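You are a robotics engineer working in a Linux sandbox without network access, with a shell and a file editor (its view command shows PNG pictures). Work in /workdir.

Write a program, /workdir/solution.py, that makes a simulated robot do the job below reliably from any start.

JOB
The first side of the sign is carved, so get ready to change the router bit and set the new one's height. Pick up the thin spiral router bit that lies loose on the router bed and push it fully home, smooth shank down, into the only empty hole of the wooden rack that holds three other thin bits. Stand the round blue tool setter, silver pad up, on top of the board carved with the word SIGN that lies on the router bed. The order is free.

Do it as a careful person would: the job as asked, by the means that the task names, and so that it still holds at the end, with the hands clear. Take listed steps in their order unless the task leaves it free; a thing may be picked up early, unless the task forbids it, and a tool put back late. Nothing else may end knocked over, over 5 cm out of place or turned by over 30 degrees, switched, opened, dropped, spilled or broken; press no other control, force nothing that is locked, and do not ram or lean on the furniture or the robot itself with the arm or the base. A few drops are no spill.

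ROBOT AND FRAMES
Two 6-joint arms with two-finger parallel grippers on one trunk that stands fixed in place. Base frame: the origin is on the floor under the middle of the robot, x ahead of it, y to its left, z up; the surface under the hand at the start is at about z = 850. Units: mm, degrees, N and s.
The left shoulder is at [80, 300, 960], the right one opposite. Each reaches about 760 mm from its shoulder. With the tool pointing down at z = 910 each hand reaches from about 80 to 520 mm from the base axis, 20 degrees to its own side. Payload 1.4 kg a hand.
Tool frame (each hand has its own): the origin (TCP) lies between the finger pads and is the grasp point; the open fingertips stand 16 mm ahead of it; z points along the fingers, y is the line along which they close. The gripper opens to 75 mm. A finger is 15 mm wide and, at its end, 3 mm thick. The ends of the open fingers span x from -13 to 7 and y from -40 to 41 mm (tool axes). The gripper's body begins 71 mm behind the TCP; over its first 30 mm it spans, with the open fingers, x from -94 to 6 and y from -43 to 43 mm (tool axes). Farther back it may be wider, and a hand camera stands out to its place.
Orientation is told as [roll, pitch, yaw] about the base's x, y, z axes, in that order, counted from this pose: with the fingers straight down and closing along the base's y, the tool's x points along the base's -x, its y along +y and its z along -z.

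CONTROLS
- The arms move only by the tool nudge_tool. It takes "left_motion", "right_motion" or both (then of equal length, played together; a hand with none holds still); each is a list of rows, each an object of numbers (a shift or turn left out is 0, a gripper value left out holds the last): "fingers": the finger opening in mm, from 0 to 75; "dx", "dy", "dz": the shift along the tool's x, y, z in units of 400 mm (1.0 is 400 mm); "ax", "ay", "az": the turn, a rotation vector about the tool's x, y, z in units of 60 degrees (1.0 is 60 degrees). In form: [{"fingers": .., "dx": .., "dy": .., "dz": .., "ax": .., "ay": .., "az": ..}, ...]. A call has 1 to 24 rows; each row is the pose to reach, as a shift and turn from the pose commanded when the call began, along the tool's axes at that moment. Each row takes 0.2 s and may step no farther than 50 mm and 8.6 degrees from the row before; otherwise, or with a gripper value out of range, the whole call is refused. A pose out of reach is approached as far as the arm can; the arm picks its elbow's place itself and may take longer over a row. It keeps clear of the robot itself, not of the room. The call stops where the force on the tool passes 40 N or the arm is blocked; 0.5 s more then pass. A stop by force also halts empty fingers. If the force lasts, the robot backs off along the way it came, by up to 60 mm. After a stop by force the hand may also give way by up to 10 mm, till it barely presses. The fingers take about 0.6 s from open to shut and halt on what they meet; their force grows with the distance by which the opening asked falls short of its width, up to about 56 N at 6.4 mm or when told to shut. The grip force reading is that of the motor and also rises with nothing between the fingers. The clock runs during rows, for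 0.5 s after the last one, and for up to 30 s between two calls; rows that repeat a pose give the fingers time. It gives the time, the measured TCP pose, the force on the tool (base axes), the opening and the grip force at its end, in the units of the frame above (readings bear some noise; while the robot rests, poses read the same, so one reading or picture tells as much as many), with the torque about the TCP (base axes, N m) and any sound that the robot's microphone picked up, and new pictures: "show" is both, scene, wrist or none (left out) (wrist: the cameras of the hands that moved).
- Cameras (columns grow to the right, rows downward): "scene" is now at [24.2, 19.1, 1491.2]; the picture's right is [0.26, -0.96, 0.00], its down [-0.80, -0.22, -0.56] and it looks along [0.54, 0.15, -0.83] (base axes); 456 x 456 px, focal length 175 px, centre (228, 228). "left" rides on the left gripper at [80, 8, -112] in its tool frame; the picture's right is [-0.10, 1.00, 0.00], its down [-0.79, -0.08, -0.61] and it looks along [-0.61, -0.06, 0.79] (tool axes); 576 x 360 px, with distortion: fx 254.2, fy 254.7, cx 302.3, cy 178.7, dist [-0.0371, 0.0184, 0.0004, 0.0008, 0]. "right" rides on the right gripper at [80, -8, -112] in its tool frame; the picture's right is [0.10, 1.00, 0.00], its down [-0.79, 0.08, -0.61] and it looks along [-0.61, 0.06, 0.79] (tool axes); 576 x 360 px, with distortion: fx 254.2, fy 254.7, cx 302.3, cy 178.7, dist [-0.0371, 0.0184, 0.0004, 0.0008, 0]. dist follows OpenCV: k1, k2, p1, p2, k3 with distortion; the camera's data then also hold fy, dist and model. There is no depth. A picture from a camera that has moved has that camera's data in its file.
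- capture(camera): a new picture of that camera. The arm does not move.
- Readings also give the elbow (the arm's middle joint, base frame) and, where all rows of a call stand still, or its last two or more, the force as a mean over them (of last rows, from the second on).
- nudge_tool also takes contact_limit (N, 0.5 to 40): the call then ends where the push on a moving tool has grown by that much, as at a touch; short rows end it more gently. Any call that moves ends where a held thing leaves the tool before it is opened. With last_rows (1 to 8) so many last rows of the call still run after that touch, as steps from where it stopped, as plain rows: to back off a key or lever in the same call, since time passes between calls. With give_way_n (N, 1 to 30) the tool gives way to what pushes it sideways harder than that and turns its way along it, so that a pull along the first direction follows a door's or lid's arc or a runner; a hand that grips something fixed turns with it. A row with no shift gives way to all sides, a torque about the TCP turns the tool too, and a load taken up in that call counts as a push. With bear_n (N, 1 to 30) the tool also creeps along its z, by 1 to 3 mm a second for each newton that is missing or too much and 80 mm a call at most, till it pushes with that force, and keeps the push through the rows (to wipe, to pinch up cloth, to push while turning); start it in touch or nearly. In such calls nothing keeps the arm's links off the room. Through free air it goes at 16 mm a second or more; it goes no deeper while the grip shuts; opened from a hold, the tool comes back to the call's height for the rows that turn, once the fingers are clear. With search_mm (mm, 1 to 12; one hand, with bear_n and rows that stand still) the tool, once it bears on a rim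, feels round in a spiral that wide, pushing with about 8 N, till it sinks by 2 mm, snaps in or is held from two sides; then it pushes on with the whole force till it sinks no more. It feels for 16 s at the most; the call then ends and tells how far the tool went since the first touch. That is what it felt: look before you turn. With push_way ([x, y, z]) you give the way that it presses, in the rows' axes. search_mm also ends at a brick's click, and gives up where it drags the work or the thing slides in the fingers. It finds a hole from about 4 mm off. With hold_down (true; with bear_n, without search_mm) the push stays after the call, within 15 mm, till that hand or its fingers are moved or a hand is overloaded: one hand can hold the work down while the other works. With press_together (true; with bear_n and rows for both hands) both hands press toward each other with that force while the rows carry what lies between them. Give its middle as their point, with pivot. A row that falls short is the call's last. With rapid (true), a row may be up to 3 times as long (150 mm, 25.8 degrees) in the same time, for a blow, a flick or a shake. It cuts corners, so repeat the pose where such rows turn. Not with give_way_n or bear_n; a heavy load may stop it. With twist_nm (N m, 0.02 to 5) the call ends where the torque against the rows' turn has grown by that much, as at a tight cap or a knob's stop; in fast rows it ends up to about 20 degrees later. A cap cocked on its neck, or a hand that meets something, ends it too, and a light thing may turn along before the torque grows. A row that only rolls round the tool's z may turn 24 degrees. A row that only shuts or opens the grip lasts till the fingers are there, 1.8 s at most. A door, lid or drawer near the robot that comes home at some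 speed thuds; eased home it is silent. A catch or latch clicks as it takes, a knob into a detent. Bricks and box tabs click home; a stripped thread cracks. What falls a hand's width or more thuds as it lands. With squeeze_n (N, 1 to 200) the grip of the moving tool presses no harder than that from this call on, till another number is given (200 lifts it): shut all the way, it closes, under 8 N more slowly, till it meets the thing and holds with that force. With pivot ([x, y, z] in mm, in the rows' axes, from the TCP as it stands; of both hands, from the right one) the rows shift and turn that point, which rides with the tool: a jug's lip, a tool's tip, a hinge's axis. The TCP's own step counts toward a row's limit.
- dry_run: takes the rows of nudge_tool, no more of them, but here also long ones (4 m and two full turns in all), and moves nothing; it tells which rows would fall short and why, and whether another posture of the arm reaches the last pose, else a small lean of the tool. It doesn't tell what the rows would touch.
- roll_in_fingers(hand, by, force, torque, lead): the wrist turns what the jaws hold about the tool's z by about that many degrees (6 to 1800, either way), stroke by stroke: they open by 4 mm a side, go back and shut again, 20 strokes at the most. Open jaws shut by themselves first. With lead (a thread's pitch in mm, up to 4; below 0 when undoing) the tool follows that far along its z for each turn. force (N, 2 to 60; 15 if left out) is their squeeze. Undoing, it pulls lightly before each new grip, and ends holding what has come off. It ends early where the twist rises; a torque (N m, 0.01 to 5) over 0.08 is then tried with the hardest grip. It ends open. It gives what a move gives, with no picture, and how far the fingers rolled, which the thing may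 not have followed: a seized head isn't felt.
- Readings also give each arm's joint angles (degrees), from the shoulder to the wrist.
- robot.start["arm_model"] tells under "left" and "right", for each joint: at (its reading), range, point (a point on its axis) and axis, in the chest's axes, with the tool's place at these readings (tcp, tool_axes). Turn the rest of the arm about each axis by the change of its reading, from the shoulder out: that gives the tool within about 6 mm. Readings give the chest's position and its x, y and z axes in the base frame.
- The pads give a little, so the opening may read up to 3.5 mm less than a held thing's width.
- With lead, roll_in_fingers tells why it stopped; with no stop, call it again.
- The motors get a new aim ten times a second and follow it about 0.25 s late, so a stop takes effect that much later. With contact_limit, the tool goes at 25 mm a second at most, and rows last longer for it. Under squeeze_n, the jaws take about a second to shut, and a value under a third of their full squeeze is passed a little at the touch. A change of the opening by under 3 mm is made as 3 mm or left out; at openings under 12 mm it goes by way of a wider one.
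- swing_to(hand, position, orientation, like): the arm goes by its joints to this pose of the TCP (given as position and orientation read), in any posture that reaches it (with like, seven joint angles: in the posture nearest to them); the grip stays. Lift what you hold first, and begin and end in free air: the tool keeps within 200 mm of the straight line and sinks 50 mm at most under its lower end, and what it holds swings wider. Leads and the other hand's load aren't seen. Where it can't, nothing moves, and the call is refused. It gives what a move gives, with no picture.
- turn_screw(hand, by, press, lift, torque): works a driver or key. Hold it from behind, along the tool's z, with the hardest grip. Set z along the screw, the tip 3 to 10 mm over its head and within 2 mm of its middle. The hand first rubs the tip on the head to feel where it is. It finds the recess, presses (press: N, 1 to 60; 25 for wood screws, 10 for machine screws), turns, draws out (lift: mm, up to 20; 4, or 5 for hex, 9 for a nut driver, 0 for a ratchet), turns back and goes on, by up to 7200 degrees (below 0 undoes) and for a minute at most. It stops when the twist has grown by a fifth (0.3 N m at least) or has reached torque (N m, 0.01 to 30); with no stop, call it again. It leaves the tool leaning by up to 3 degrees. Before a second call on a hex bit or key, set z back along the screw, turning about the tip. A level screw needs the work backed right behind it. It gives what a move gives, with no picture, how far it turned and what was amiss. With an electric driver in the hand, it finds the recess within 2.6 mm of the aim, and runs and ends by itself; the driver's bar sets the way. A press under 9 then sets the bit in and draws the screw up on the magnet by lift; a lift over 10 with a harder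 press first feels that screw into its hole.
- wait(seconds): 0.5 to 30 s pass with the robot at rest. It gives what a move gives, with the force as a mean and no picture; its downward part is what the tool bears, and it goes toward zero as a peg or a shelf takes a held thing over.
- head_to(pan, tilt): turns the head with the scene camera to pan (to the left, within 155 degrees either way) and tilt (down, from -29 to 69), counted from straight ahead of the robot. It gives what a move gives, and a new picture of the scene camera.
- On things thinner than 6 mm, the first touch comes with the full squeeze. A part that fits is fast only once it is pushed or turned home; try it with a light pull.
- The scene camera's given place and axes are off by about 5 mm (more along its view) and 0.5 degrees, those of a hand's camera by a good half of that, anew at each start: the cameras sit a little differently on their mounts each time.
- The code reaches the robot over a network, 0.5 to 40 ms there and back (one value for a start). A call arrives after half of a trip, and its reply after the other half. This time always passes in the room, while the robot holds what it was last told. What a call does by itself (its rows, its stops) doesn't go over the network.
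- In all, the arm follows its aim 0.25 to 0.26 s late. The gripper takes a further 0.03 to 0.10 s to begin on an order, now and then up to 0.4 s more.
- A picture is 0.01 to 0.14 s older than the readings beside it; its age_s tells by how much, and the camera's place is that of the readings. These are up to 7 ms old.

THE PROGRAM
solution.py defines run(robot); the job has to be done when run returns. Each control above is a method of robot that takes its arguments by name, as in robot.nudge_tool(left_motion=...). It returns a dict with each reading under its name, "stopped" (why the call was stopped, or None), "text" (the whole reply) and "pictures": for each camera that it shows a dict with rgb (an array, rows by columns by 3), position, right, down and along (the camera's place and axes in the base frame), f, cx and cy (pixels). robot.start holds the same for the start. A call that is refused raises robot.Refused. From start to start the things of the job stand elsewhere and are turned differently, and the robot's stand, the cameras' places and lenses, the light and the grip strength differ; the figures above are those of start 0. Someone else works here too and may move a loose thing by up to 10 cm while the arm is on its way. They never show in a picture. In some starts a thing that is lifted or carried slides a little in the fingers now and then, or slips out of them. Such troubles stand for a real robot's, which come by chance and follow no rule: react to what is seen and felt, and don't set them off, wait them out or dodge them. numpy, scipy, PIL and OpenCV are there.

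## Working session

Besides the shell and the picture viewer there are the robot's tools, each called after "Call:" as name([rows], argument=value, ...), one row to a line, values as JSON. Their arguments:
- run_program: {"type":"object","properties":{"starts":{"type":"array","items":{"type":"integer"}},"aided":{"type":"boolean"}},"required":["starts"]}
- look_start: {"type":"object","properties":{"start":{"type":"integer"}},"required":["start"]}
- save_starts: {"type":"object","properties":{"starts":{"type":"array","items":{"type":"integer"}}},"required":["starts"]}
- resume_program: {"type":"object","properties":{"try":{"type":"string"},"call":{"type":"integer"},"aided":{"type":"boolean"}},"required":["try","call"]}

Start 0 reads:
time: 0.0
left_position: [397.2, 300.4, 885.2]
left_orientation: [-0.5, -0.1, 0.0]
left_wrist_force: [-0.3, 0.0, -0.9]
left_moment: [0.01, 0.03, -0.01]
left_grip_width: 75.0
left_finger_force: 0.2
left_joint angles: [-0.3, 26.7, 0.0, 93.2, 60.0, 89.5, -0.2]
left_elbow: [199.0, 301.0, 1195.9]
right_position: [396.7, -299.8, 884.5]
right_orientation: [-0.3, 0.1, 0.5]
right_wrist_force: [-0.7, 0.6, -0.5]
right_moment: [0.0, 0.0, -0.01]
right_grip_width: 75.0
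right_finger_force: 0.1
right_joint angles: [0.3, 26.8, 0.0, 93.3, 60.0, 90.3, -0.3]
right_elbow: [198.8, -298.8, 1196.1]
chest position: [-0.1, -0.0, 960.1]
chest axes: [[1.0, 0.0, 0.0], [0.0, 1.0, 0.0], [0.0, 0.0, 1.0]]
head pan, tilt: [15.2, 56.2]
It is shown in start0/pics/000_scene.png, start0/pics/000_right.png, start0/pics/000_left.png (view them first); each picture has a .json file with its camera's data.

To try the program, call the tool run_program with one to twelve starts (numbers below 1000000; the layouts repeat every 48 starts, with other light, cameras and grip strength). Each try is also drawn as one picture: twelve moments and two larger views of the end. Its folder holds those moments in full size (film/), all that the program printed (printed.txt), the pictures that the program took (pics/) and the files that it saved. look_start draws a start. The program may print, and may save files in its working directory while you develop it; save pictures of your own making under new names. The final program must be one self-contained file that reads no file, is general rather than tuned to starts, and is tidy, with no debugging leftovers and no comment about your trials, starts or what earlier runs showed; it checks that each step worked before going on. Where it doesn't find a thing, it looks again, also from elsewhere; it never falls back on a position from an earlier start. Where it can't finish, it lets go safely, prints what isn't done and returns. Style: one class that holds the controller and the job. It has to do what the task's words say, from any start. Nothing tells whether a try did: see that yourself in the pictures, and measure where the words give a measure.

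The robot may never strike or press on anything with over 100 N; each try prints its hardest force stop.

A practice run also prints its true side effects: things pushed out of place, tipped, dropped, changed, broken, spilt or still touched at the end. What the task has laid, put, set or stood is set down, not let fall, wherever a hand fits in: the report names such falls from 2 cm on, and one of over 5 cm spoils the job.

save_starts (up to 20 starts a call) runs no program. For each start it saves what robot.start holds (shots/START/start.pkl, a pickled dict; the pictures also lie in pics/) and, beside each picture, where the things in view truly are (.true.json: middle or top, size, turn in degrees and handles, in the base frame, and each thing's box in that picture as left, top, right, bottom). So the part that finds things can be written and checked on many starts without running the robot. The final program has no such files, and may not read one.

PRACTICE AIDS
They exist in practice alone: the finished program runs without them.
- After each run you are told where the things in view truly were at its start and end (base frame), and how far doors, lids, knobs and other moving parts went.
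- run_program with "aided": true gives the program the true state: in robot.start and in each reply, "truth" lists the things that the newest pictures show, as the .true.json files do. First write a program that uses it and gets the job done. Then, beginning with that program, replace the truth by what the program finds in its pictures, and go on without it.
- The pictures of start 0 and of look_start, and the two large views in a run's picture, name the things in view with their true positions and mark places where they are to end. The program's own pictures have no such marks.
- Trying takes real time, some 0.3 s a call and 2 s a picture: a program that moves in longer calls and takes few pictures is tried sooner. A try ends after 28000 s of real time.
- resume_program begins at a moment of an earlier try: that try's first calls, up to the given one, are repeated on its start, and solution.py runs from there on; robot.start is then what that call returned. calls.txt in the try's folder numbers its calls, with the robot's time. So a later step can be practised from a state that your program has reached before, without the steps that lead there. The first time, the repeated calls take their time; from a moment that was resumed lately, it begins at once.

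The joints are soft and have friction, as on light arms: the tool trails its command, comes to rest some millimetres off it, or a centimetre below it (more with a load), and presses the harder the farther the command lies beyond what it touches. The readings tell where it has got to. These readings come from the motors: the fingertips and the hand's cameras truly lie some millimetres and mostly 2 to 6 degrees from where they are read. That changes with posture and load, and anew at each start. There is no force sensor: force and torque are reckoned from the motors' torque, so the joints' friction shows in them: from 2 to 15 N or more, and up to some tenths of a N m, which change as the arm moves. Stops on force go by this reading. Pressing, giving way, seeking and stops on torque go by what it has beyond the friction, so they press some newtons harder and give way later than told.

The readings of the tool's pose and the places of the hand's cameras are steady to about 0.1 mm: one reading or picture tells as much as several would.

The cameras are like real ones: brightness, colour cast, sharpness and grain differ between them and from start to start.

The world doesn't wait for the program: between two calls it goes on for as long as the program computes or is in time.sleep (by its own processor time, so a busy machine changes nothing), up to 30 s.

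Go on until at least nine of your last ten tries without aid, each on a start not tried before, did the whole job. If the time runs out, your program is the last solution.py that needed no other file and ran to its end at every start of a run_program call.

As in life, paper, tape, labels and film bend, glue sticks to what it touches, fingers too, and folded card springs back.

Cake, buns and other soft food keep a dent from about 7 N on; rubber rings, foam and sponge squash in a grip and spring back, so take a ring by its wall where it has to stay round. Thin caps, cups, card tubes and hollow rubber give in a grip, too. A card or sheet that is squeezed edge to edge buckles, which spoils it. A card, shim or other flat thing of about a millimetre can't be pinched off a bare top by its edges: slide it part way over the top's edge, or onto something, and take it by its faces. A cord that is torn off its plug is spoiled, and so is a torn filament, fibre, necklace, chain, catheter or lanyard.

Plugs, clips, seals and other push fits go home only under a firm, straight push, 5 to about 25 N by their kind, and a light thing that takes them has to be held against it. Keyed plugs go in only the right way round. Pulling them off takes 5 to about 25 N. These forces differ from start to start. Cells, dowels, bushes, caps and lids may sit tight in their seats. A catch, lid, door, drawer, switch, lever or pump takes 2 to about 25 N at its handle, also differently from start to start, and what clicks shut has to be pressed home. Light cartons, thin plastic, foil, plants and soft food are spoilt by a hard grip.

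```bash
cd /workdir; ls -laR . | head -50; cat start0/pics/*.json; nproc; free -g
```

```text
.:
total 16
drwxr-xr-x  4 agent agent 4096 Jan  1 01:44 .
drwxr-xr-x 22 root  root  4096 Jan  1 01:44 ..
drwxr-xr-x  2 agent agent 4096 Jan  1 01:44 pics
drwxr-xr-x  3 agent agent 4096 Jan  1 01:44 start0

./pics:
total 8
drwxr-xr-x 2 agent agent 4096 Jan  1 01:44 .
drwxr-xr-x 4 agent agent 4096 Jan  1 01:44 ..

./start0:
total 12
drwxr-xr-x 3 agent agent 4096 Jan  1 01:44 .
drwxr-xr-x 4 agent agent 4096 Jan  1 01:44 ..
drwxr-xr-x 2 agent agent 4096 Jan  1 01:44 pics

./start0/pics:
total 744
drwxr-xr-x 2 agent agent   4096 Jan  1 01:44 .
drwxr-xr-x 3 agent agent   4096 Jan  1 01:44 ..
-rw-r--r-- 1 agent agent    273 Jan  1  1970 000_left.json
-rw-r--r-- 1 agent agent 234341 Jan  1  1970 000_left.png
-rw-r--r-- 1 agent agent    272 Jan  1  1970 000_right.json
-rw-r--r-- 1 agent agent 223038 Jan  1  1970 000_right.png
-rw-r--r-- 1 agent agent    193 Jan  1  1970 000_scene.json
-rw-r--r-- 1 agent agent 276584 Jan  1  1970 000_scene.png
{"position": [317.6, 308.7, 997.2], "right": [0.0992, 0.995, -0.0092], "down": [0.7859, -0.0727, 0.614], "along": [0.6104, -0.0681, -0.7892], "f": 254.2, "cx": 302.3, "cy": 178.7, "fy": 254.7, "dist": [-0.0371, 0.0184, 0.0004, 0.0008, 0], "model": "radial", "age_s": 0.051}{"position": [316.4, -307.6, 996.2], "right": [-0.1047, 0.9945, -0.007], "down": [0.788, 0.0872, 0.6094], "along": [0.6067, 0.0583, -0.7929], "f": 254.2, "cx": 302.3, "cy": 178.7, "fy": 254.7, "dist": [-0.0371, 0.0184, 0.0004, 0.0008, 0], "model": "radial", "age_s": 0.04}{"position": [24.2, 19.1, 1491.2], "right": [0.2629, -0.9648, 0.0], "down": [-0.8021, -0.2186, -0.5557], "along": [0.5362, 0.1461, -0.8314], "f": 174.8, "cx": 228.0, "cy": 228.0, "age_s": 0.03}2
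               total        used        free      shared  buff/cache   available
Mem:               3           0           3           0           0           3
Swap:              0           0           0
```

View /workdir/start0/pics/000_scene.png

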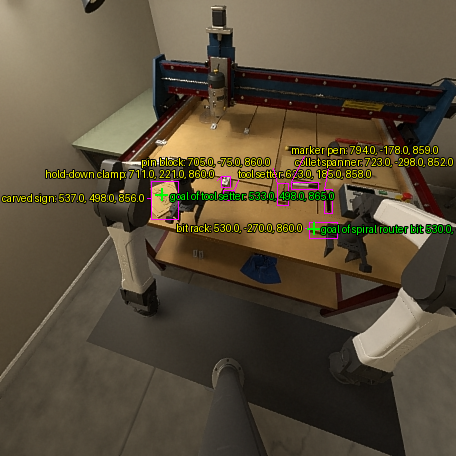

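View /workdir/start0/pics/000_right.png

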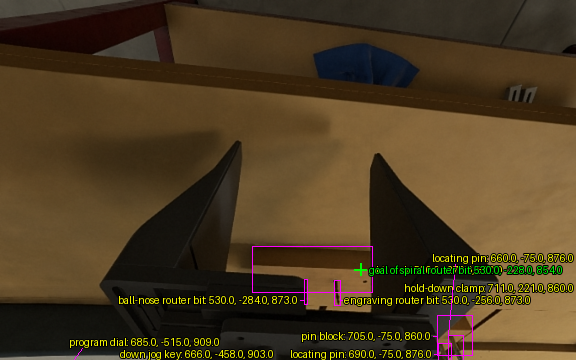

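View /workdir/start0/pics/000_left.png

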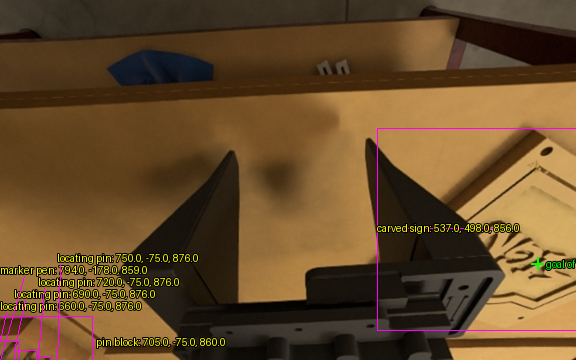

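Call:
save_starts(starts=[0,1,2,3,4,5,6,7,8,9,10,11,12,13,14,15,16,17,18,19])

```text
shots/0: start.pkl, pics/000_scene.true.json, pics/000_right.true.json, pics/000_left.true.json
shots/1: start.pkl, pics/000_scene.true.json, pics/000_right.true.json, pics/000_left.true.json
shots/2: start.pkl, pics/000_scene.true.json, pics/000_right.true.json, pics/000_left.true.json
shots/3: start.pkl, pics/000_scene.true.json, pics/000_right.true.json, pics/000_left.true.json
shots/4: start.pkl, pics/000_scene.true.json, pics/000_right.true.json, pics/000_left.true.json
shots/5: start.pkl, pics/000_scene.true.json, pics/000_right.true.json, pics/000_left.true.json
shots/6: start.pkl, pics/000_scene.true.json, pics/000_right.true.json, pics/000_left.true.json
shots/7: start.pkl, pics/000_scene.true.json, pics/000_right.true.json, pics/000_left.true.json
shots/8: start.pkl, pics/000_scene.true.json, pics/000_right.true.json, pics/000_left.true.json
shots/9: start.pkl, pics/000_scene.true.json, pics/000_right.true.json, pics/000_left.true.json
shots/10: start.pkl, pics/000_scene.true.json, pics/000_right.true.json, pics/000_left.true.json
shots/11: start.pkl, pics/000_scene.true.json, pics/000_right.true.json, pics/000_left.true.json
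shots/12: start.pkl, pics/000_scene.true.json, pics/000_right.true.json, pics/000_left.true.json
shots/13: start.pkl, pics/000_scene.true.json, pics/000_right.true.json, pics/000_left.true.json
shots/14: start.pkl, pics/000_scene.true.json, pics/000_right.true.json, pics/000_left.true.json
shots/15: start.pkl, pics/000_scene.true.json, pics/000_right.true.json, pics/000_left.true.json
shots/16: start.pkl, pics/000_scene.true.json, pics/000_right.true.json, pics/000_left.true.json
shots/17: start.pkl, pics/000_scene.true.json, pics/000_right.true.json, pics/000_left.true.json
shots/18: start.pkl, pics/000_scene.true.json, pics/000_right.true.json, pics/000_left.true.json
shots/19: start.pkl, pics/000_scene.true.json, pics/000_right.true.json, pics/000_left.true.json
```

Call:
look_start(start=1)

```text
time: 0.0
left_position: [396.9, 300.2, 885.6]
left_orientation: [0.2, 0.0, -0.4]
left_wrist_force: [-0.7, -0.8, -0.7]
left_moment: [0.0, 0.0, 0.0]
left_grip_width: 75.1
left_finger_force: 0.0
left_joint angles: [0.1, 26.7, 0.0, 93.2, 60.1, 90.2, -0.3]
left_elbow: [198.9, 300.1, 1196.0]
right_position: [393.8, -299.4, 884.6]
right_orientation: [-0.4, 0.8, 0.5]
right_wrist_force: [-1.0, 0.6, 0.6]
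right_moment: [-0.04, 0.01, 0.04]
right_grip_width: 75.1
right_finger_force: 0.1
right_joint angles: [0.3, 26.9, 0.0, 93.3, 60.6, 90.4, -0.2]
right_elbow: [199.1, -298.9, 1196.0]
chest position: [0.1, 0.0, 960.2]
chest axes: [[1.0, 0.0, 0.0], [0.0, 1.0, 0.0], [0.0, 0.0, 1.0]]
head pan, tilt: [11.3, 45.3]
pictures: runs/002_start1/pics/000_scene.png, runs/002_start1/pics/000_right.png, runs/002_start1/pics/000_left.png
```

```bash
cd /workdir; cat shots/0/pics/000_scene.true.json; echo; cat shots/0/pics/000_right.true.json | head -c 3000; echo; python3 -c "
import pickle
d=pickle.load(open('shots/0/start.pkl','rb'))
for k,v in d.items():
    if k!='pictures': print(k, repr(v))
print(d['pictures'].keys(), d['pictures']['left'].keys())
"; python3 -V; pip list 2>/dev/null
```

```text
{"time_s": 0.0, "things": [{"name": "front bit rack hole", "top": [530.0, -228.0, 854.0], "size": [4.0, 4.0], "yaw": 180.0}, {"name": "tool setter", "centre": [623.0, 185.0, 858.0], "size": [54.0, 54.0, 16.0], "yaw": 68.0, "tilt": 0, "foot_top_z": [850.0, 866.0], "box": [223, 190, 234, 200]}, {"name": "carved sign", "centre": [537.0, 498.0, 856.0], "size": [221.0, 192.0, 12.0], "yaw": -120.0, "tilt": 0, "foot_top_z": [850.0, 862.0], "box": [151, 181, 178, 219]}, {"name": "ball-nose router bit", "centre": [530.0, -284.0, 873.0], "size": [3.0, 3.0, 38.0], "yaw": 180.0, "tilt": 180, "foot_top_z": [854.0, 892.0]}, {"name": "bit rack", "centre": [530.0, -270.0, 860.0], "size": [40.0, 122.0, 20.0], "yaw": 180.0, "tilt": 0, "foot_top_z": [850.0, 870.0], "box": [309, 222, 337, 238]}, {"name": "engraving router bit", "centre": [530.0, -256.0, 873.0], "size": [3.0, 3.0, 38.0], "yaw": 180.0, "tilt": 180, "foot_top_z": [854.0, 892.0]}, {"name": "down jog key", "centre": [666.0, -458.0, 903.0], "handles":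 [[666.0, -458.0, 906.0]], "moves": "slides", "axis": [0.0, 0.0, -1.0], "now": -0.0, "shut_open": [0.0, 3.0]}, {"name": "hold-down clamp", "centre": [711.0, 221.0, 860.0], "size": [30.0, 66.0, 20.0], "yaw": 91.0, "tilt": 0, "foot_top_z": [850.0, 869.0], "box": [221, 176, 230, 187]}, {"name": "collet spanner", "centre": [723.0, -298.0, 852.0], "size": [155.0, 36.0, 4.0], "yaw": 0.0, "tilt": 0, "foot_top_z": [850.0, 854.0], "box": [324, 189, 332, 213]}, {"name": "locating pin", "centre": [660.0, -75.0, 876.0], "size": [6.0, 6.0, 40.0], "yaw": -90.0, "tilt": 0, "foot_top_z": [856.0, 896.0]}, {"name": "program dial", "centre": [685.0, -515.0, 909.0], "handles": [[685.0, -515.0, 916.0]], "moves": "turns", "axis": [0.0, 0.0, -1.0], "pivot": [685.0, -515.0, 900.0], "now": 180.0, "shut_open": [0.0, 180.0]}, {"name": "locating pin", "centre": [690.0, -75.0, 876.0], "size": [6.0, 6.0, 40.0], "yaw": -90.0, "tilt": 0, "foot_top_z": [856.0, 896.0]}, {"name": "pin block", "centre": [705.0, -75.0, 860.0], "size": [40.0, 130.0, 20.0], "yaw": -90.0, "tilt": 0, "foot_top_z": [850.0, 870.0], "box": [277, 183, 288, 205]}, {"name": "locating pin", "centre": [720.0, -75.0, 876.0], "size": [6.0, 6.0, 40.0], "yaw": -90.0, "tilt": 0, "foot_top_z": [856.0, 896.0]}, {"name": "marker pen", "centre": [794.0, -178.0, 859.0], "size": [135.0, 20.0, 18.0], "yaw": -84.0, "tilt": 0, "foot_top_z": [850.0, 868.0], "box": [291, 182, 318, 189]}, {"name": "locating pin", "centre": [750.0, -75.0, 876.0], "size": [6.0, 6.0, 40.0], "yaw": -90.0, "tilt": 0, "foot_top_z": [856.0, 896.0]}]}
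{"time_s": 0.0, "things": [{"name": "front bit rack hole", "top": [530.0, -228.0, 854.0], "size": [4.0, 4.0], "yaw": 180.0}, {"name": "tool setter", "centre": [623.0, 185.0, 858.0], "size": [54.0, 54.0, 16.0], "yaw": 68.0, "tilt": 0, "foot_top_z": [850.0, 866.0]}, {"name": "carved sign", "centre": [537.0, 498.0, 856.0], "size": [221.0, 192.0, 12.0], "yaw": -120.0, "tilt": 0, "foot_top_z": [850.0, 862.0]}, {"name": "ball-nose router bit", "centre": [530.0, -284.0, 873.0], "size": [3.0, 3.0, 38.0], "yaw": 180.0, "tilt": 180, "foot_top_z": [854.0, 892.0], "box": [304, 279, 307, 304]}, {"name": "bit rack", "centre": [530.0, -270.0, 860.0], "size": [40.0, 122.0, 20.0], "yaw": 180.0, "tilt": 0, "foot_top_z": [850.0, 870.0], "box": [252, 246, 372, 292]}, {"name": "engraving router bit", "centre": [530.0, -256.0, 873.0], "size": [3.0, 3.0, 38.0], "yaw": 180.0, "tilt": 180, "foot_top_z": [854.0, 892.0], "box": [334, 280, 340, 305]}, {"name": "down jog key", "centre": [666.0, -458.0, 903.0], "handles": [[666.0, -458.0, 906.0]], "moves": "slides", "axis": [0.0, 0.0, -1.0], "now": -0.0, "shut_open": [0.0, 3.0], "box": [120, 361, 145, 368]}, {"name": "hold-down clamp", "centre": [711.0, 221.0, 860.0], "size": [30.0, 66.0, 20.0], "yaw": 91.0, "tilt": 0, "foot_top_z": [850.0, 869.0], "box": [583, 331, 612, 361]}, {"name": "collet spanner", "centre": [723.0, -298.0, 852.0], "size": [155.0, 36.0, 4.0], "yaw": 0.0, "tilt": 0, "foot_top_z": [850.0, 854.0]}, {"name": "locating pin", "centre": [660.0, -75.0, 876.0], "size": [6.0, 6.0, 40.0], "yaw": -90.0, "tilt": 0, "foot_top_z": [856.0, 896.0], "box": [448, 335, 463, 360]}, {"name": "program dial", "centre": [685.0, -515.0, 909.0], "handles": [[685.0, -515.0, 916.0]], "moves": "turns", "axis": [0.0, 0.0, -1.0], "pivot": [685.0, -515.0, 900.0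], "now": 180.0, "shut_open": [0.0, 180.0], "box": [69, 366, 96, 369]}, {"name": "locating pin", "centre": [690.0, -75.0, 876.0], "size": [6.0, 6.0, 40.0], "yaw": -90.0, "tilt": 0, "foot_top_z": [856.0, 896.0], "box": [438, 343, 451, 368]}, {"name": "pin block", "centre": [705.0, -75.0, 860.0], "size": [40.0, 130.0, 20.0], "yaw": -90.0, "tilt": 0, "foot_top_z": [850.0, 870.0], "box": [437, 315, 472, 355]}, {"name": "locating pin", "centre": [720.0, -75.0, 876.0], "size": [6.0, 6.0, 40.0], "yaw": -90.0, "tilt": 0, "foot_top_z": [856.0, 896.0]}, {"name": "marker pen", "centre": [794.0, -178.0, 859.0], "size": [135.0, 20.0, 18.0], "yaw": -84.0, "tilt": 0, "foot_top_z": [850.0, 868.0]}, {"name": "locating pin", "centre": [750.0, -75.0, 876.0], "size": [6.0, 6.0, 40.0], "yaw": -90.0, "tilt": 0, "foot_top_z": [856.0, 896.0]}]}
stopped None
text 'time: 0.0\nleft_position: [397.2, 300.4, 885.2]\nleft_orientation: [-0.5, -0.1, 0.0]\nleft_wrist_force: [-0.3, 0.0, -0.9]\nleft_moment: [0.01, 0.03, -0.01]\nleft_grip_width: 75.0\nleft_finger_force: 0.2\nleft_joint angles: [-0.3, 26.7, 0.0, 93.2, 60.0, 89.5, -0.2]\nleft_elbow: [199.0, 301.0, 1195.9]\nright_position: [396.7, -299.8, 884.5]\nright_orientation: [-0.3, 0.1, 0.5]\nright_wrist_force: [-0.7, 0.6, -0.5]\nright_moment: [0.0, 0.0, -0.01]\nright_grip_width: 75.0\nright_finger_force: 0.1\nright_joint angles: [0.3, 26.8, 0.0, 93.3, 60.0, 90.3, -0.3]\nright_elbow: [198.8, -298.8, 1196.1]\nchest position: [-0.1, -0.0, 960.1]\nchest axes: [[1.0, 0.0, 0.0], [0.0, 1.0, 0.0], [0.0, 0.0, 1.0]]\nhead pan, tilt: [15.2, 56.2]'
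time 0.0
left_position [397.2, 300.4, 885.2]
left_orientation [-0.5, -0.1, 0.0]
left_wrist_force [-0.3, 0.0, -0.9]
left_moment [0.01, 0.03, -0.01]
left_grip_width 75.0
left_finger_force 0.2
left_joint angles [-0.3, 26.7, 0.0, 93.2, 60.0, 89.5, -0.2]
left_elbow [199.0, 301.0, 1195.9]
right_position [396.7, -299.8, 884.5]
right_orientation [-0.3, 0.1, 0.5]
right_wrist_force [-0.7, 0.6, -0.5]
right_moment [0.0, 0.0, -0.01]
right_grip_width 75.0
right_finger_force 0.1
right_joint angles [0.3, 26.8, 0.0, 93.3, 60.0, 90.3, -0.3]
right_elbow [198.8, -298.8, 1196.1]
chest position [-0.1, -0.0, 960.1]
chest axes [[1.0, 0.0, 0.0], [0.0, 1.0, 0.0], [0.0, 0.0, 1.0]]
head pan, tilt [15.2, 56.2]
arm_model {'left': {'at': [-0.27, 26.72, 0.0, 93.22, 59.97, 89.53, -0.25], 'range': [[-148.0, 173.0], [-88.0, 118.0], [0.0, 0.0], [2.0, 175.0], [-88.0, 88.0], [2.0, 178.0], [-118.0, 118.0]], 'point': [[60.0, 300.0, -40.9], [80.0, 300.1, 0.0], [80.0, 300.1, 0.0], [198.7, 300.6, 235.8], [440.9, 301.8, 165.5], [480.6, 302.0, 91.6], [441.1, 301.5, 56.2]], 'axis': [[0.0, 0.0, -1.0], [-0.0047, 1.0, 0.0], [0.0, 0.0, 0.0], [-0.0047, 1.0, 0.0], [-0.0047, 1.0, 0.0], [1.0, 0.0047, 0.0017], [-0.0017, 0.0082, 1.0]], 'slides': [False, False, False, False, False, False, False], 'tcp': [397.3, 300.4, -74.8], 'tool_axes': [[-1.0, -0.0004, -0.0017], [-0.0004, 1.0, -0.0082], [0.0017, -0.0082, -1.0]]}, 'right': {'at': [0.26, 26.8, 0.0, 93.32, 60.02, 90.34, -0.26], 'range': [[-148.0, 173.0], [-88.0, 118.0], [0.0, 0.0], [2.0, 175.0], [-88.0, 88.0], [2.0, 178.0], [-118.0, 118.0]], 'point': [[60.0, -300.0, -40.9], [80.0, -299.9, 0.0], [80.0, -299.9, 0.0], [199.0, -299.3, 235.7], [441.0, -298.3, 164.6], [480.4, -298.1, 90.5], [440.8, -298.5, 55.3]], 'axis': [[0.0, 0.0, 1.0], [-0.0045, 1.0, 0.0], [0.0, 0.0, 0.0], [-0.0045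, 1.0, 0.0], [-0.0045, 1.0, 0.0], [-1.0, -0.0045, 0.0024], [-0.0024, -0.0059, -1.0]], 'slides': [False, False, False, False, False, False, False], 'tcp': [396.5, -299.7, -75.6], 'tool_axes': [[-1.0, -0.009, 0.0024], [-0.0091, 0.9999, -0.0059], [-0.0024, -0.0059, -1.0]]}}
dict_keys(['scene', 'right', 'left']) dict_keys(['position', 'right', 'down', 'along', 'f', 'cx', 'cy', 'fy', 'dist', 'model', 'age_s', 'rgb'])
Python 3.13.15
```

View /workdir/runs/002_start1/pics/000_scene.png

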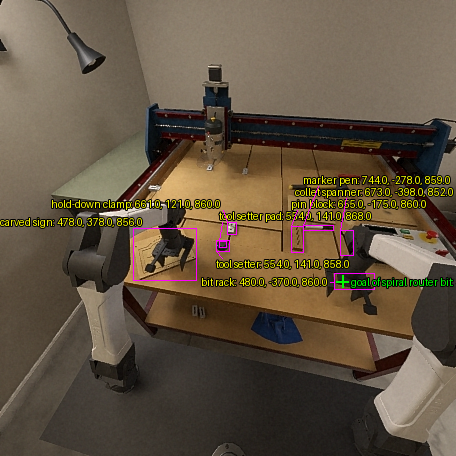

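Call:
save_starts(starts=[20,21,22,23,24,25,26,27,28,29,30,31,32,33,34,35,36,37,38,39])

```text
shots/20: start.pkl, pics/000_scene.true.json, pics/000_right.true.json, pics/000_left.true.json
shots/21: start.pkl, pics/000_scene.true.json, pics/000_right.true.json, pics/000_left.true.json
shots/22: start.pkl, pics/000_scene.true.json, pics/000_right.true.json, pics/000_left.true.json
shots/23: start.pkl, pics/000_scene.true.json, pics/000_right.true.json, pics/000_left.true.json
shots/24: start.pkl, pics/000_scene.true.json, pics/000_right.true.json, pics/000_left.true.json
shots/25: start.pkl, pics/000_scene.true.json, pics/000_right.true.json, pics/000_left.true.json
shots/26: start.pkl, pics/000_scene.true.json, pics/000_right.true.json, pics/000_left.true.json
shots/27: start.pkl, pics/000_scene.true.json, pics/000_right.true.json, pics/000_left.true.json
shots/28: start.pkl, pics/000_scene.true.json, pics/000_right.true.json, pics/000_left.true.json
shots/29: start.pkl, pics/000_scene.true.json, pics/000_right.true.json, pics/000_left.true.json
shots/30: start.pkl, pics/000_scene.true.json, pics/000_right.true.json, pics/000_left.true.json
shots/31: start.pkl, pics/000_scene.true.json, pics/000_right.true.json, pics/000_left.true.json
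shots/32: start.pkl, pics/000_scene.true.json, pics/000_right.true.json, pics/000_left.true.json
shots/33: start.pkl, pics/000_scene.true.json, pics/000_right.true.json, pics/000_left.true.json
shots/34: start.pkl, pics/000_scene.true.json, pics/000_right.true.json, pics/000_left.true.json
shots/35: start.pkl, pics/000_scene.true.json, pics/000_right.true.json, pics/000_left.true.json
shots/36: start.pkl, pics/000_scene.true.json, pics/000_right.true.json, pics/000_left.true.json
shots/37: start.pkl, pics/000_scene.true.json, pics/000_right.true.json, pics/000_left.true.json
shots/38: start.pkl, pics/000_scene.true.json, pics/000_right.true.json, pics/000_left.true.json
shots/39: start.pkl, pics/000_scene.true.json, pics/000_right.true.json, pics/000_left.true.json
```

Call:
save_starts(starts=[40,41,42,43,44,45,46,47])

```text
shots/40: start.pkl, pics/000_scene.true.json, pics/000_right.true.json, pics/000_left.true.json
shots/41: start.pkl, pics/000_scene.true.json, pics/000_right.true.json, pics/000_left.true.json
shots/42: start.pkl, pics/000_scene.true.json, pics/000_right.true.json, pics/000_left.true.json
shots/43: start.pkl, pics/000_scene.true.json, pics/000_right.true.json, pics/000_left.true.json
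shots/44: start.pkl, pics/000_scene.true.json, pics/000_right.true.json, pics/000_left.true.json
shots/45: start.pkl, pics/000_scene.true.json, pics/000_right.true.json, pics/000_left.true.json
shots/46: start.pkl, pics/000_scene.true.json, pics/000_right.true.json, pics/000_left.true.json
shots/47: start.pkl, pics/000_scene.true.json, pics/000_right.true.json, pics/000_left.true.json
```

```bash
cd /workdir; cat > tab.py <<'E'
import json,pickle,glob
names=set()
for s in range(48):
    th={}
    for c in ['scene','left','right']:
        for t in json.load(open(f'shots/{s}/pics/000_{c}.true.json'))['things']:
            th[t['name']]=t; names.add(t['name'])
    d=pickle.load(open(f'shots/{s}/start.pkl','rb'))
    def f(n):
        t=th.get(n)
        if not t: return '-'
        return f"{[int(v) for v in t.get('centre',t.get('top'))]} {t.get('yaw')}"
    hole=[n for n in th if 'hole' in n]
    print(s,'set',f('tool setter'),'sign',f('carved sign'),'rack',f('bit rack'),'bit',f('spiral router bit'),[(h,f(h)) for h in hole],'pin',f('pin block'))
print(names)
E
python3 tab.py
```

```text
0 set [623, 185, 858] 68.0 sign [537, 498, 856] -120.0 rack [530, -270, 860] 180.0 bit - [('front bit rack hole', '[530, -228, 854] 180.0')] pin [705, -75, 860] -90.0
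1 set [554, 141, 858] -54.0 sign [478, 378, 856] -54.0 rack [480, -370, 860] 180.0 bit - [('front bit rack hole', '[480, -328, 854] 180.0')] pin [655, -175, 860] -90.0
2 set [465, 67, 858] 118.0 sign [412, 303, 856] 110.0 rack [480, -320, 860] 180.0 bit [469, -180, 852] 90.0 [('front bit rack hole', '[480, -278, 854] 180.0')] pin -
3 set [409, 127, 858] 33.0 sign [485, 397, 856] 77.0 rack [430, -320, 860] 180.0 bit [419, -180, 852] 90.0 [('front bit rack hole', '[430, -278, 854] 180.0')] pin -
4 set [487, 70, 858] -86.0 sign [414, 439, 856] 66.0 rack [480, -320, 860] 180.0 bit [469, -180, 852] 90.0 [('front bit rack hole', '[480, -278, 854] 180.0')] pin [655, -125, 860] -90.0
5 set [585, 99, 858] 4.0 sign [622, 383, 856] 147.0 rack [580, -320, 860] 180.0 bit - [('front bit rack hole', '[580, -278, 854] 180.0')] pin [755, -125, 860] -90.0
6 set [528, 107, 858] -98.0 sign [463, 277, 856] 170.0 rack [480, -320, 860] 180.0 bit - [('front bit rack hole', '[480, -278, 854] 180.0')] pin -
7 set [363, 170, 858] -18.0 sign [372, 495, 856] 91.0 rack [430, -270, 860] 180.0 bit [419, -130, 852] 90.0 [('front bit rack hole', '[430, -228, 854] 180.0')] pin -
8 set [443, 172, 858] -143.0 sign [556, 372, 856] -10.0 rack [530, -270, 860] 180.0 bit [519, -130, 852] 90.0 [('front bit rack hole', '[530, -228, 854] 180.0')] pin [705, -75, 860] -90.0
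9 set [392, 103, 858] 10.0 sign [486, 447, 856] 140.0 rack [480, -320, 860] 180.0 bit [469, -180, 852] 90.0 [('front bit rack hole', '[480, -278, 854] 180.0')] pin -
10 set [347, 77, 858] 142.0 sign [452, 405, 856] -118.0 rack [480, -320, 860] 180.0 bit [469, -180, 852] 90.0 [('front bit rack hole', '[480, -278, 854] 180.0')] pin -
11 set [565, 108, 858] -66.0 sign [431, 295, 856] 28.0 rack [480, -320, 860] 180.0 bit [469, -180, 852] 90.0 [('front bit rack hole', '[480, -278, 854] 180.0')] pin -
12 set [511, 64, 858] 144.0 sign [559, 324, 856] -91.0 rack [480, -320, 860] 180.0 bit [469, -180, 852] 90.0 [('front bit rack hole', '[480, -278, 854] 180.0')] pin -
13 set [438, 196, 858] -52.0 sign [585, 446, 856] -164.0 rack [530, -270, 860] 180.0 bit [519, -130, 852] 90.0 [('front bit rack hole', '[530, -228, 854] 180.0')] pin [705, -75, 860] -90.0
14 set [525, 154, 858] -118.0 sign [539, 395, 856] -177.0 rack [480, -270, 860] 180.0 bit [469, -130, 852] 90.0 [('front bit rack hole', '[480, -228, 854] 180.0')] pin -
15 set [452, 199, 858] 61.0 sign [509, 394, 856] -53.0 rack [480, -320, 860] 180.0 bit [469, -180, 852] 90.0 [('front bit rack hole', '[480, -278, 854] 180.0')] pin [655, -125, 860] -90.0
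16 set [477, 30, 858] -151.0 sign [463, 295, 856] 176.0 rack [480, -320, 860] 180.0 bit - [('front bit rack hole', '[480, -278, 854] 180.0')] pin -
17 set [443, 200, 858] 171.0 sign [669, 344, 856] 84.0 rack [580, -320, 860] 180.0 bit - [('front bit rack hole', '[580, -278, 854] 180.0')] pin [755, -125, 860] -90.0
18 set [508, 56, 858] 76.0 sign [473, 313, 856] 58.0 rack [530, -370, 860] 180.0 bit [519, -230, 852] 90.0 [('front bit rack hole', '[530, -328, 854] 180.0')] pin [705, -175, 860] -90.0
19 set [476, 45, 858] 101.0 sign [433, 386, 856] -175.0 rack [480, -320, 860] 180.0 bit [469, -180, 852] 90.0 [('front bit rack hole', '[480, -278, 854] 180.0')] pin [655, -125, 860] -90.0
20 set [468, 111, 858] 47.0 sign [544, 379, 856] -114.0 rack [530, -320, 860] 180.0 bit - [('front bit rack hole', '[530, -278, 854] 180.0')] pin [705, -125, 860] -90.0
21 set [527, 171, 858] -106.0 sign [605, 393, 856] 90.0 rack [530, -270, 860] 180.0 bit - [('front bit rack hole', '[530, -228, 854] 180.0')] pin [705, -75, 860] -90.0
22 set [297, 151, 858] 78.0 sign [453, 326, 856] -101.0 rack [430, -370, 860] 180.0 bit [419, -230, 852] 90.0 [('front bit rack hole', '[430, -328, 854] 180.0')] pin [605, -175, 860] -90.0
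23 set [472, -2, 858] -61.0 sign [556, 287, 856] 104.0 rack [480, -370, 860] 180.0 bit - [('front bit rack hole', '[480, -328, 854] 180.0')] pin [655, -175, 860] -90.0
24 set [407, 91, 858] -49.0 sign [452, 420, 856] 102.0 rack [480, -320, 860] 180.0 bit [469, -180, 852] 90.0 [('front bit rack hole', '[480, -278, 854] 180.0')] pin -
25 set [507, 122, 858] 124.0 sign [397, 431, 856] -154.0 rack [430, -270, 860] 180.0 bit [419, -130, 852] 90.0 [('front bit rack hole', '[430, -228, 854] 180.0')] pin -
26 set [573, 109, 858] 115.0 sign [533, 435, 856] -94.0 rack [480, -320, 860] 180.0 bit [469, -180, 852] 90.0 [('front bit rack hole', '[480, -278, 854] 180.0')] pin [655, -125, 860] -90.0
27 set [501, 85, 858] -166.0 sign [499, 422, 856] -158.0 rack [480, -320, 860] 180.0 bit [469, -180, 852] 90.0 [('front bit rack hole', '[480, -278, 854] 180.0')] pin -
28 set [479, 29, 858] -52.0 sign [555, 321, 856] -81.0 rack [480, -370, 860] 180.0 bit - [('front bit rack hole', '[480, -328, 854] 180.0')] pin [655, -175, 860] -90.0
29 set [500, 305, 858] -145.0 sign [476, 502, 856] 55.0 rack [480, -270, 860] 180.0 bit [469, -130, 852] 90.0 [('front bit rack hole', '[480, -228, 854] 180.0')] pin -
30 set [504, 187, 858] -14.0 sign [449, 417, 856] 49.0 rack [480, -320, 860] 180.0 bit [469, -180, 852] 90.0 [('front bit rack hole', '[480, -278, 854] 180.0')] pin -
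31 set [508, 84, 858] 122.0 sign [547, 388, 856] -126.0 rack [530, -370, 860] 180.0 bit [519, -230, 852] 90.0 [] pin [705, -175, 860] -90.0
32 set [484, 201, 858] 108.0 sign [424, 441, 856] 34.0 rack [480, -270, 860] 180.0 bit [469, -130, 852] 90.0 [('front bit rack hole', '[480, -228, 854] 180.0')] pin -
33 set [346, 100, 858] 113.0 sign [469, 393, 856] 16.0 rack [480, -320, 860] 180.0 bit [469, -180, 852] 90.0 [('front bit rack hole', '[480, -278, 854] 180.0')] pin -
34 set [512, 120, 858] 145.0 sign [589, 368, 856] 57.0 rack [630, -270, 860] 180.0 bit [619, -130, 852] 90.0 [('front bit rack hole', '[630, -228, 854] 180.0')] pin -
35 set [557, 124, 858] -19.0 sign [586, 388, 856] -26.0 rack [530, -370, 860] 180.0 bit - [] pin [705, -175, 860] -90.0
36 set [519, 26, 858] -42.0 sign [564, 365, 856] -84.0 rack [480, -320, 860] 180.0 bit [469, -180, 852] 90.0 [('front bit rack hole', '[480, -278, 854] 180.0')] pin -
37 set [407, 20, 858] 94.0 sign [514, 364, 856] -143.0 rack [530, -370, 860] 180.0 bit [519, -230, 852] 90.0 [('front bit rack hole', '[530, -328, 854] 180.0')] pin [705, -175, 860] -90.0
38 set [509, 18, 858] -82.0 sign [561, 361, 856] -178.0 rack [530, -320, 860] 180.0 bit - [('front bit rack hole', '[530, -278, 854] 180.0')] pin [705, -125, 860] -90.0
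39 set [342, 134, 858] -67.0 sign [421, 388, 856] -116.0 rack [430, -370, 860] 180.0 bit [419, -230, 852] 90.0 [('front bit rack hole', '[430, -328, 854] 180.0')] pin [605, -175, 860] -90.0
40 set [484, 131, 858] -150.0 sign [497, 337, 856] -58.0 rack [530, -270, 860] 180.0 bit - [('front bit rack hole', '[530, -228, 854] 180.0')] pin [705, -75, 860] -90.0
41 set [596, 159, 858] 80.0 sign [470, 467, 856] -71.0 rack [530, -270, 860] 180.0 bit - [('front bit rack hole', '[530, -228, 854] 180.0')] pin -
42 set [377, 244, 858] -100.0 sign [438, 453, 856] 153.0 rack [480, -270, 860] 180.0 bit [469, -130, 852] 90.0 [('front bit rack hole', '[480, -228, 854] 180.0')] pin -
43 set [483, 40, 858] 153.0 sign [571, 333, 856] 121.0 rack [580, -320, 860] 180.0 bit - [('front bit rack hole', '[580, -278, 854] 180.0')] pin [755, -125, 860] -90.0
44 set [434, 81, 858] 163.0 sign [553, 485, 856] -73.0 rack [480, -270, 860] 180.0 bit [469, -130, 852] 90.0 [('front bit rack hole', '[480, -228, 854] 180.0')] pin [655, -75, 860] -90.0
45 set [607, 145, 858] -141.0 sign [457, 344, 856] 4.0 rack [530, -270, 860] 180.0 bit - [('front bit rack hole', '[530, -228, 854] 180.0')] pin [705, -75, 860] -90.0
46 set [473, 92, 858] 153.0 sign [505, 298, 856] 95.0 rack [530, -320, 860] 180.0 bit - [('front bit rack hole', '[530, -278, 854] 180.0')] pin [705, -125, 860] -90.0
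47 set [479, 60, 858] 68.0 sign [444, 266, 856] 23.0 rack [480, -320, 860] 180.0 bit [469, -180, 852] 90.0 [('front bit rack hole', '[480, -278, 854] 180.0')] pin [655, -125, 860] -90.0
{'left jog key', 'marker pen', 'tool setter pad', 'tool setter', 'right jog key', 'back jog key', 'wing nut', 'up jog key', 'clamp bolt', 'hold-down clamp', 'engraving router bit', 'ball-nose router bit', 'program dial', 'locating pin', 'down jog key', 'fine router bit', 'carved sign', 'forward jog key', 'bit rack', 'pin block', 'spiral router bit', 'front bit rack hole', 'collet spanner', 'home key'}
```

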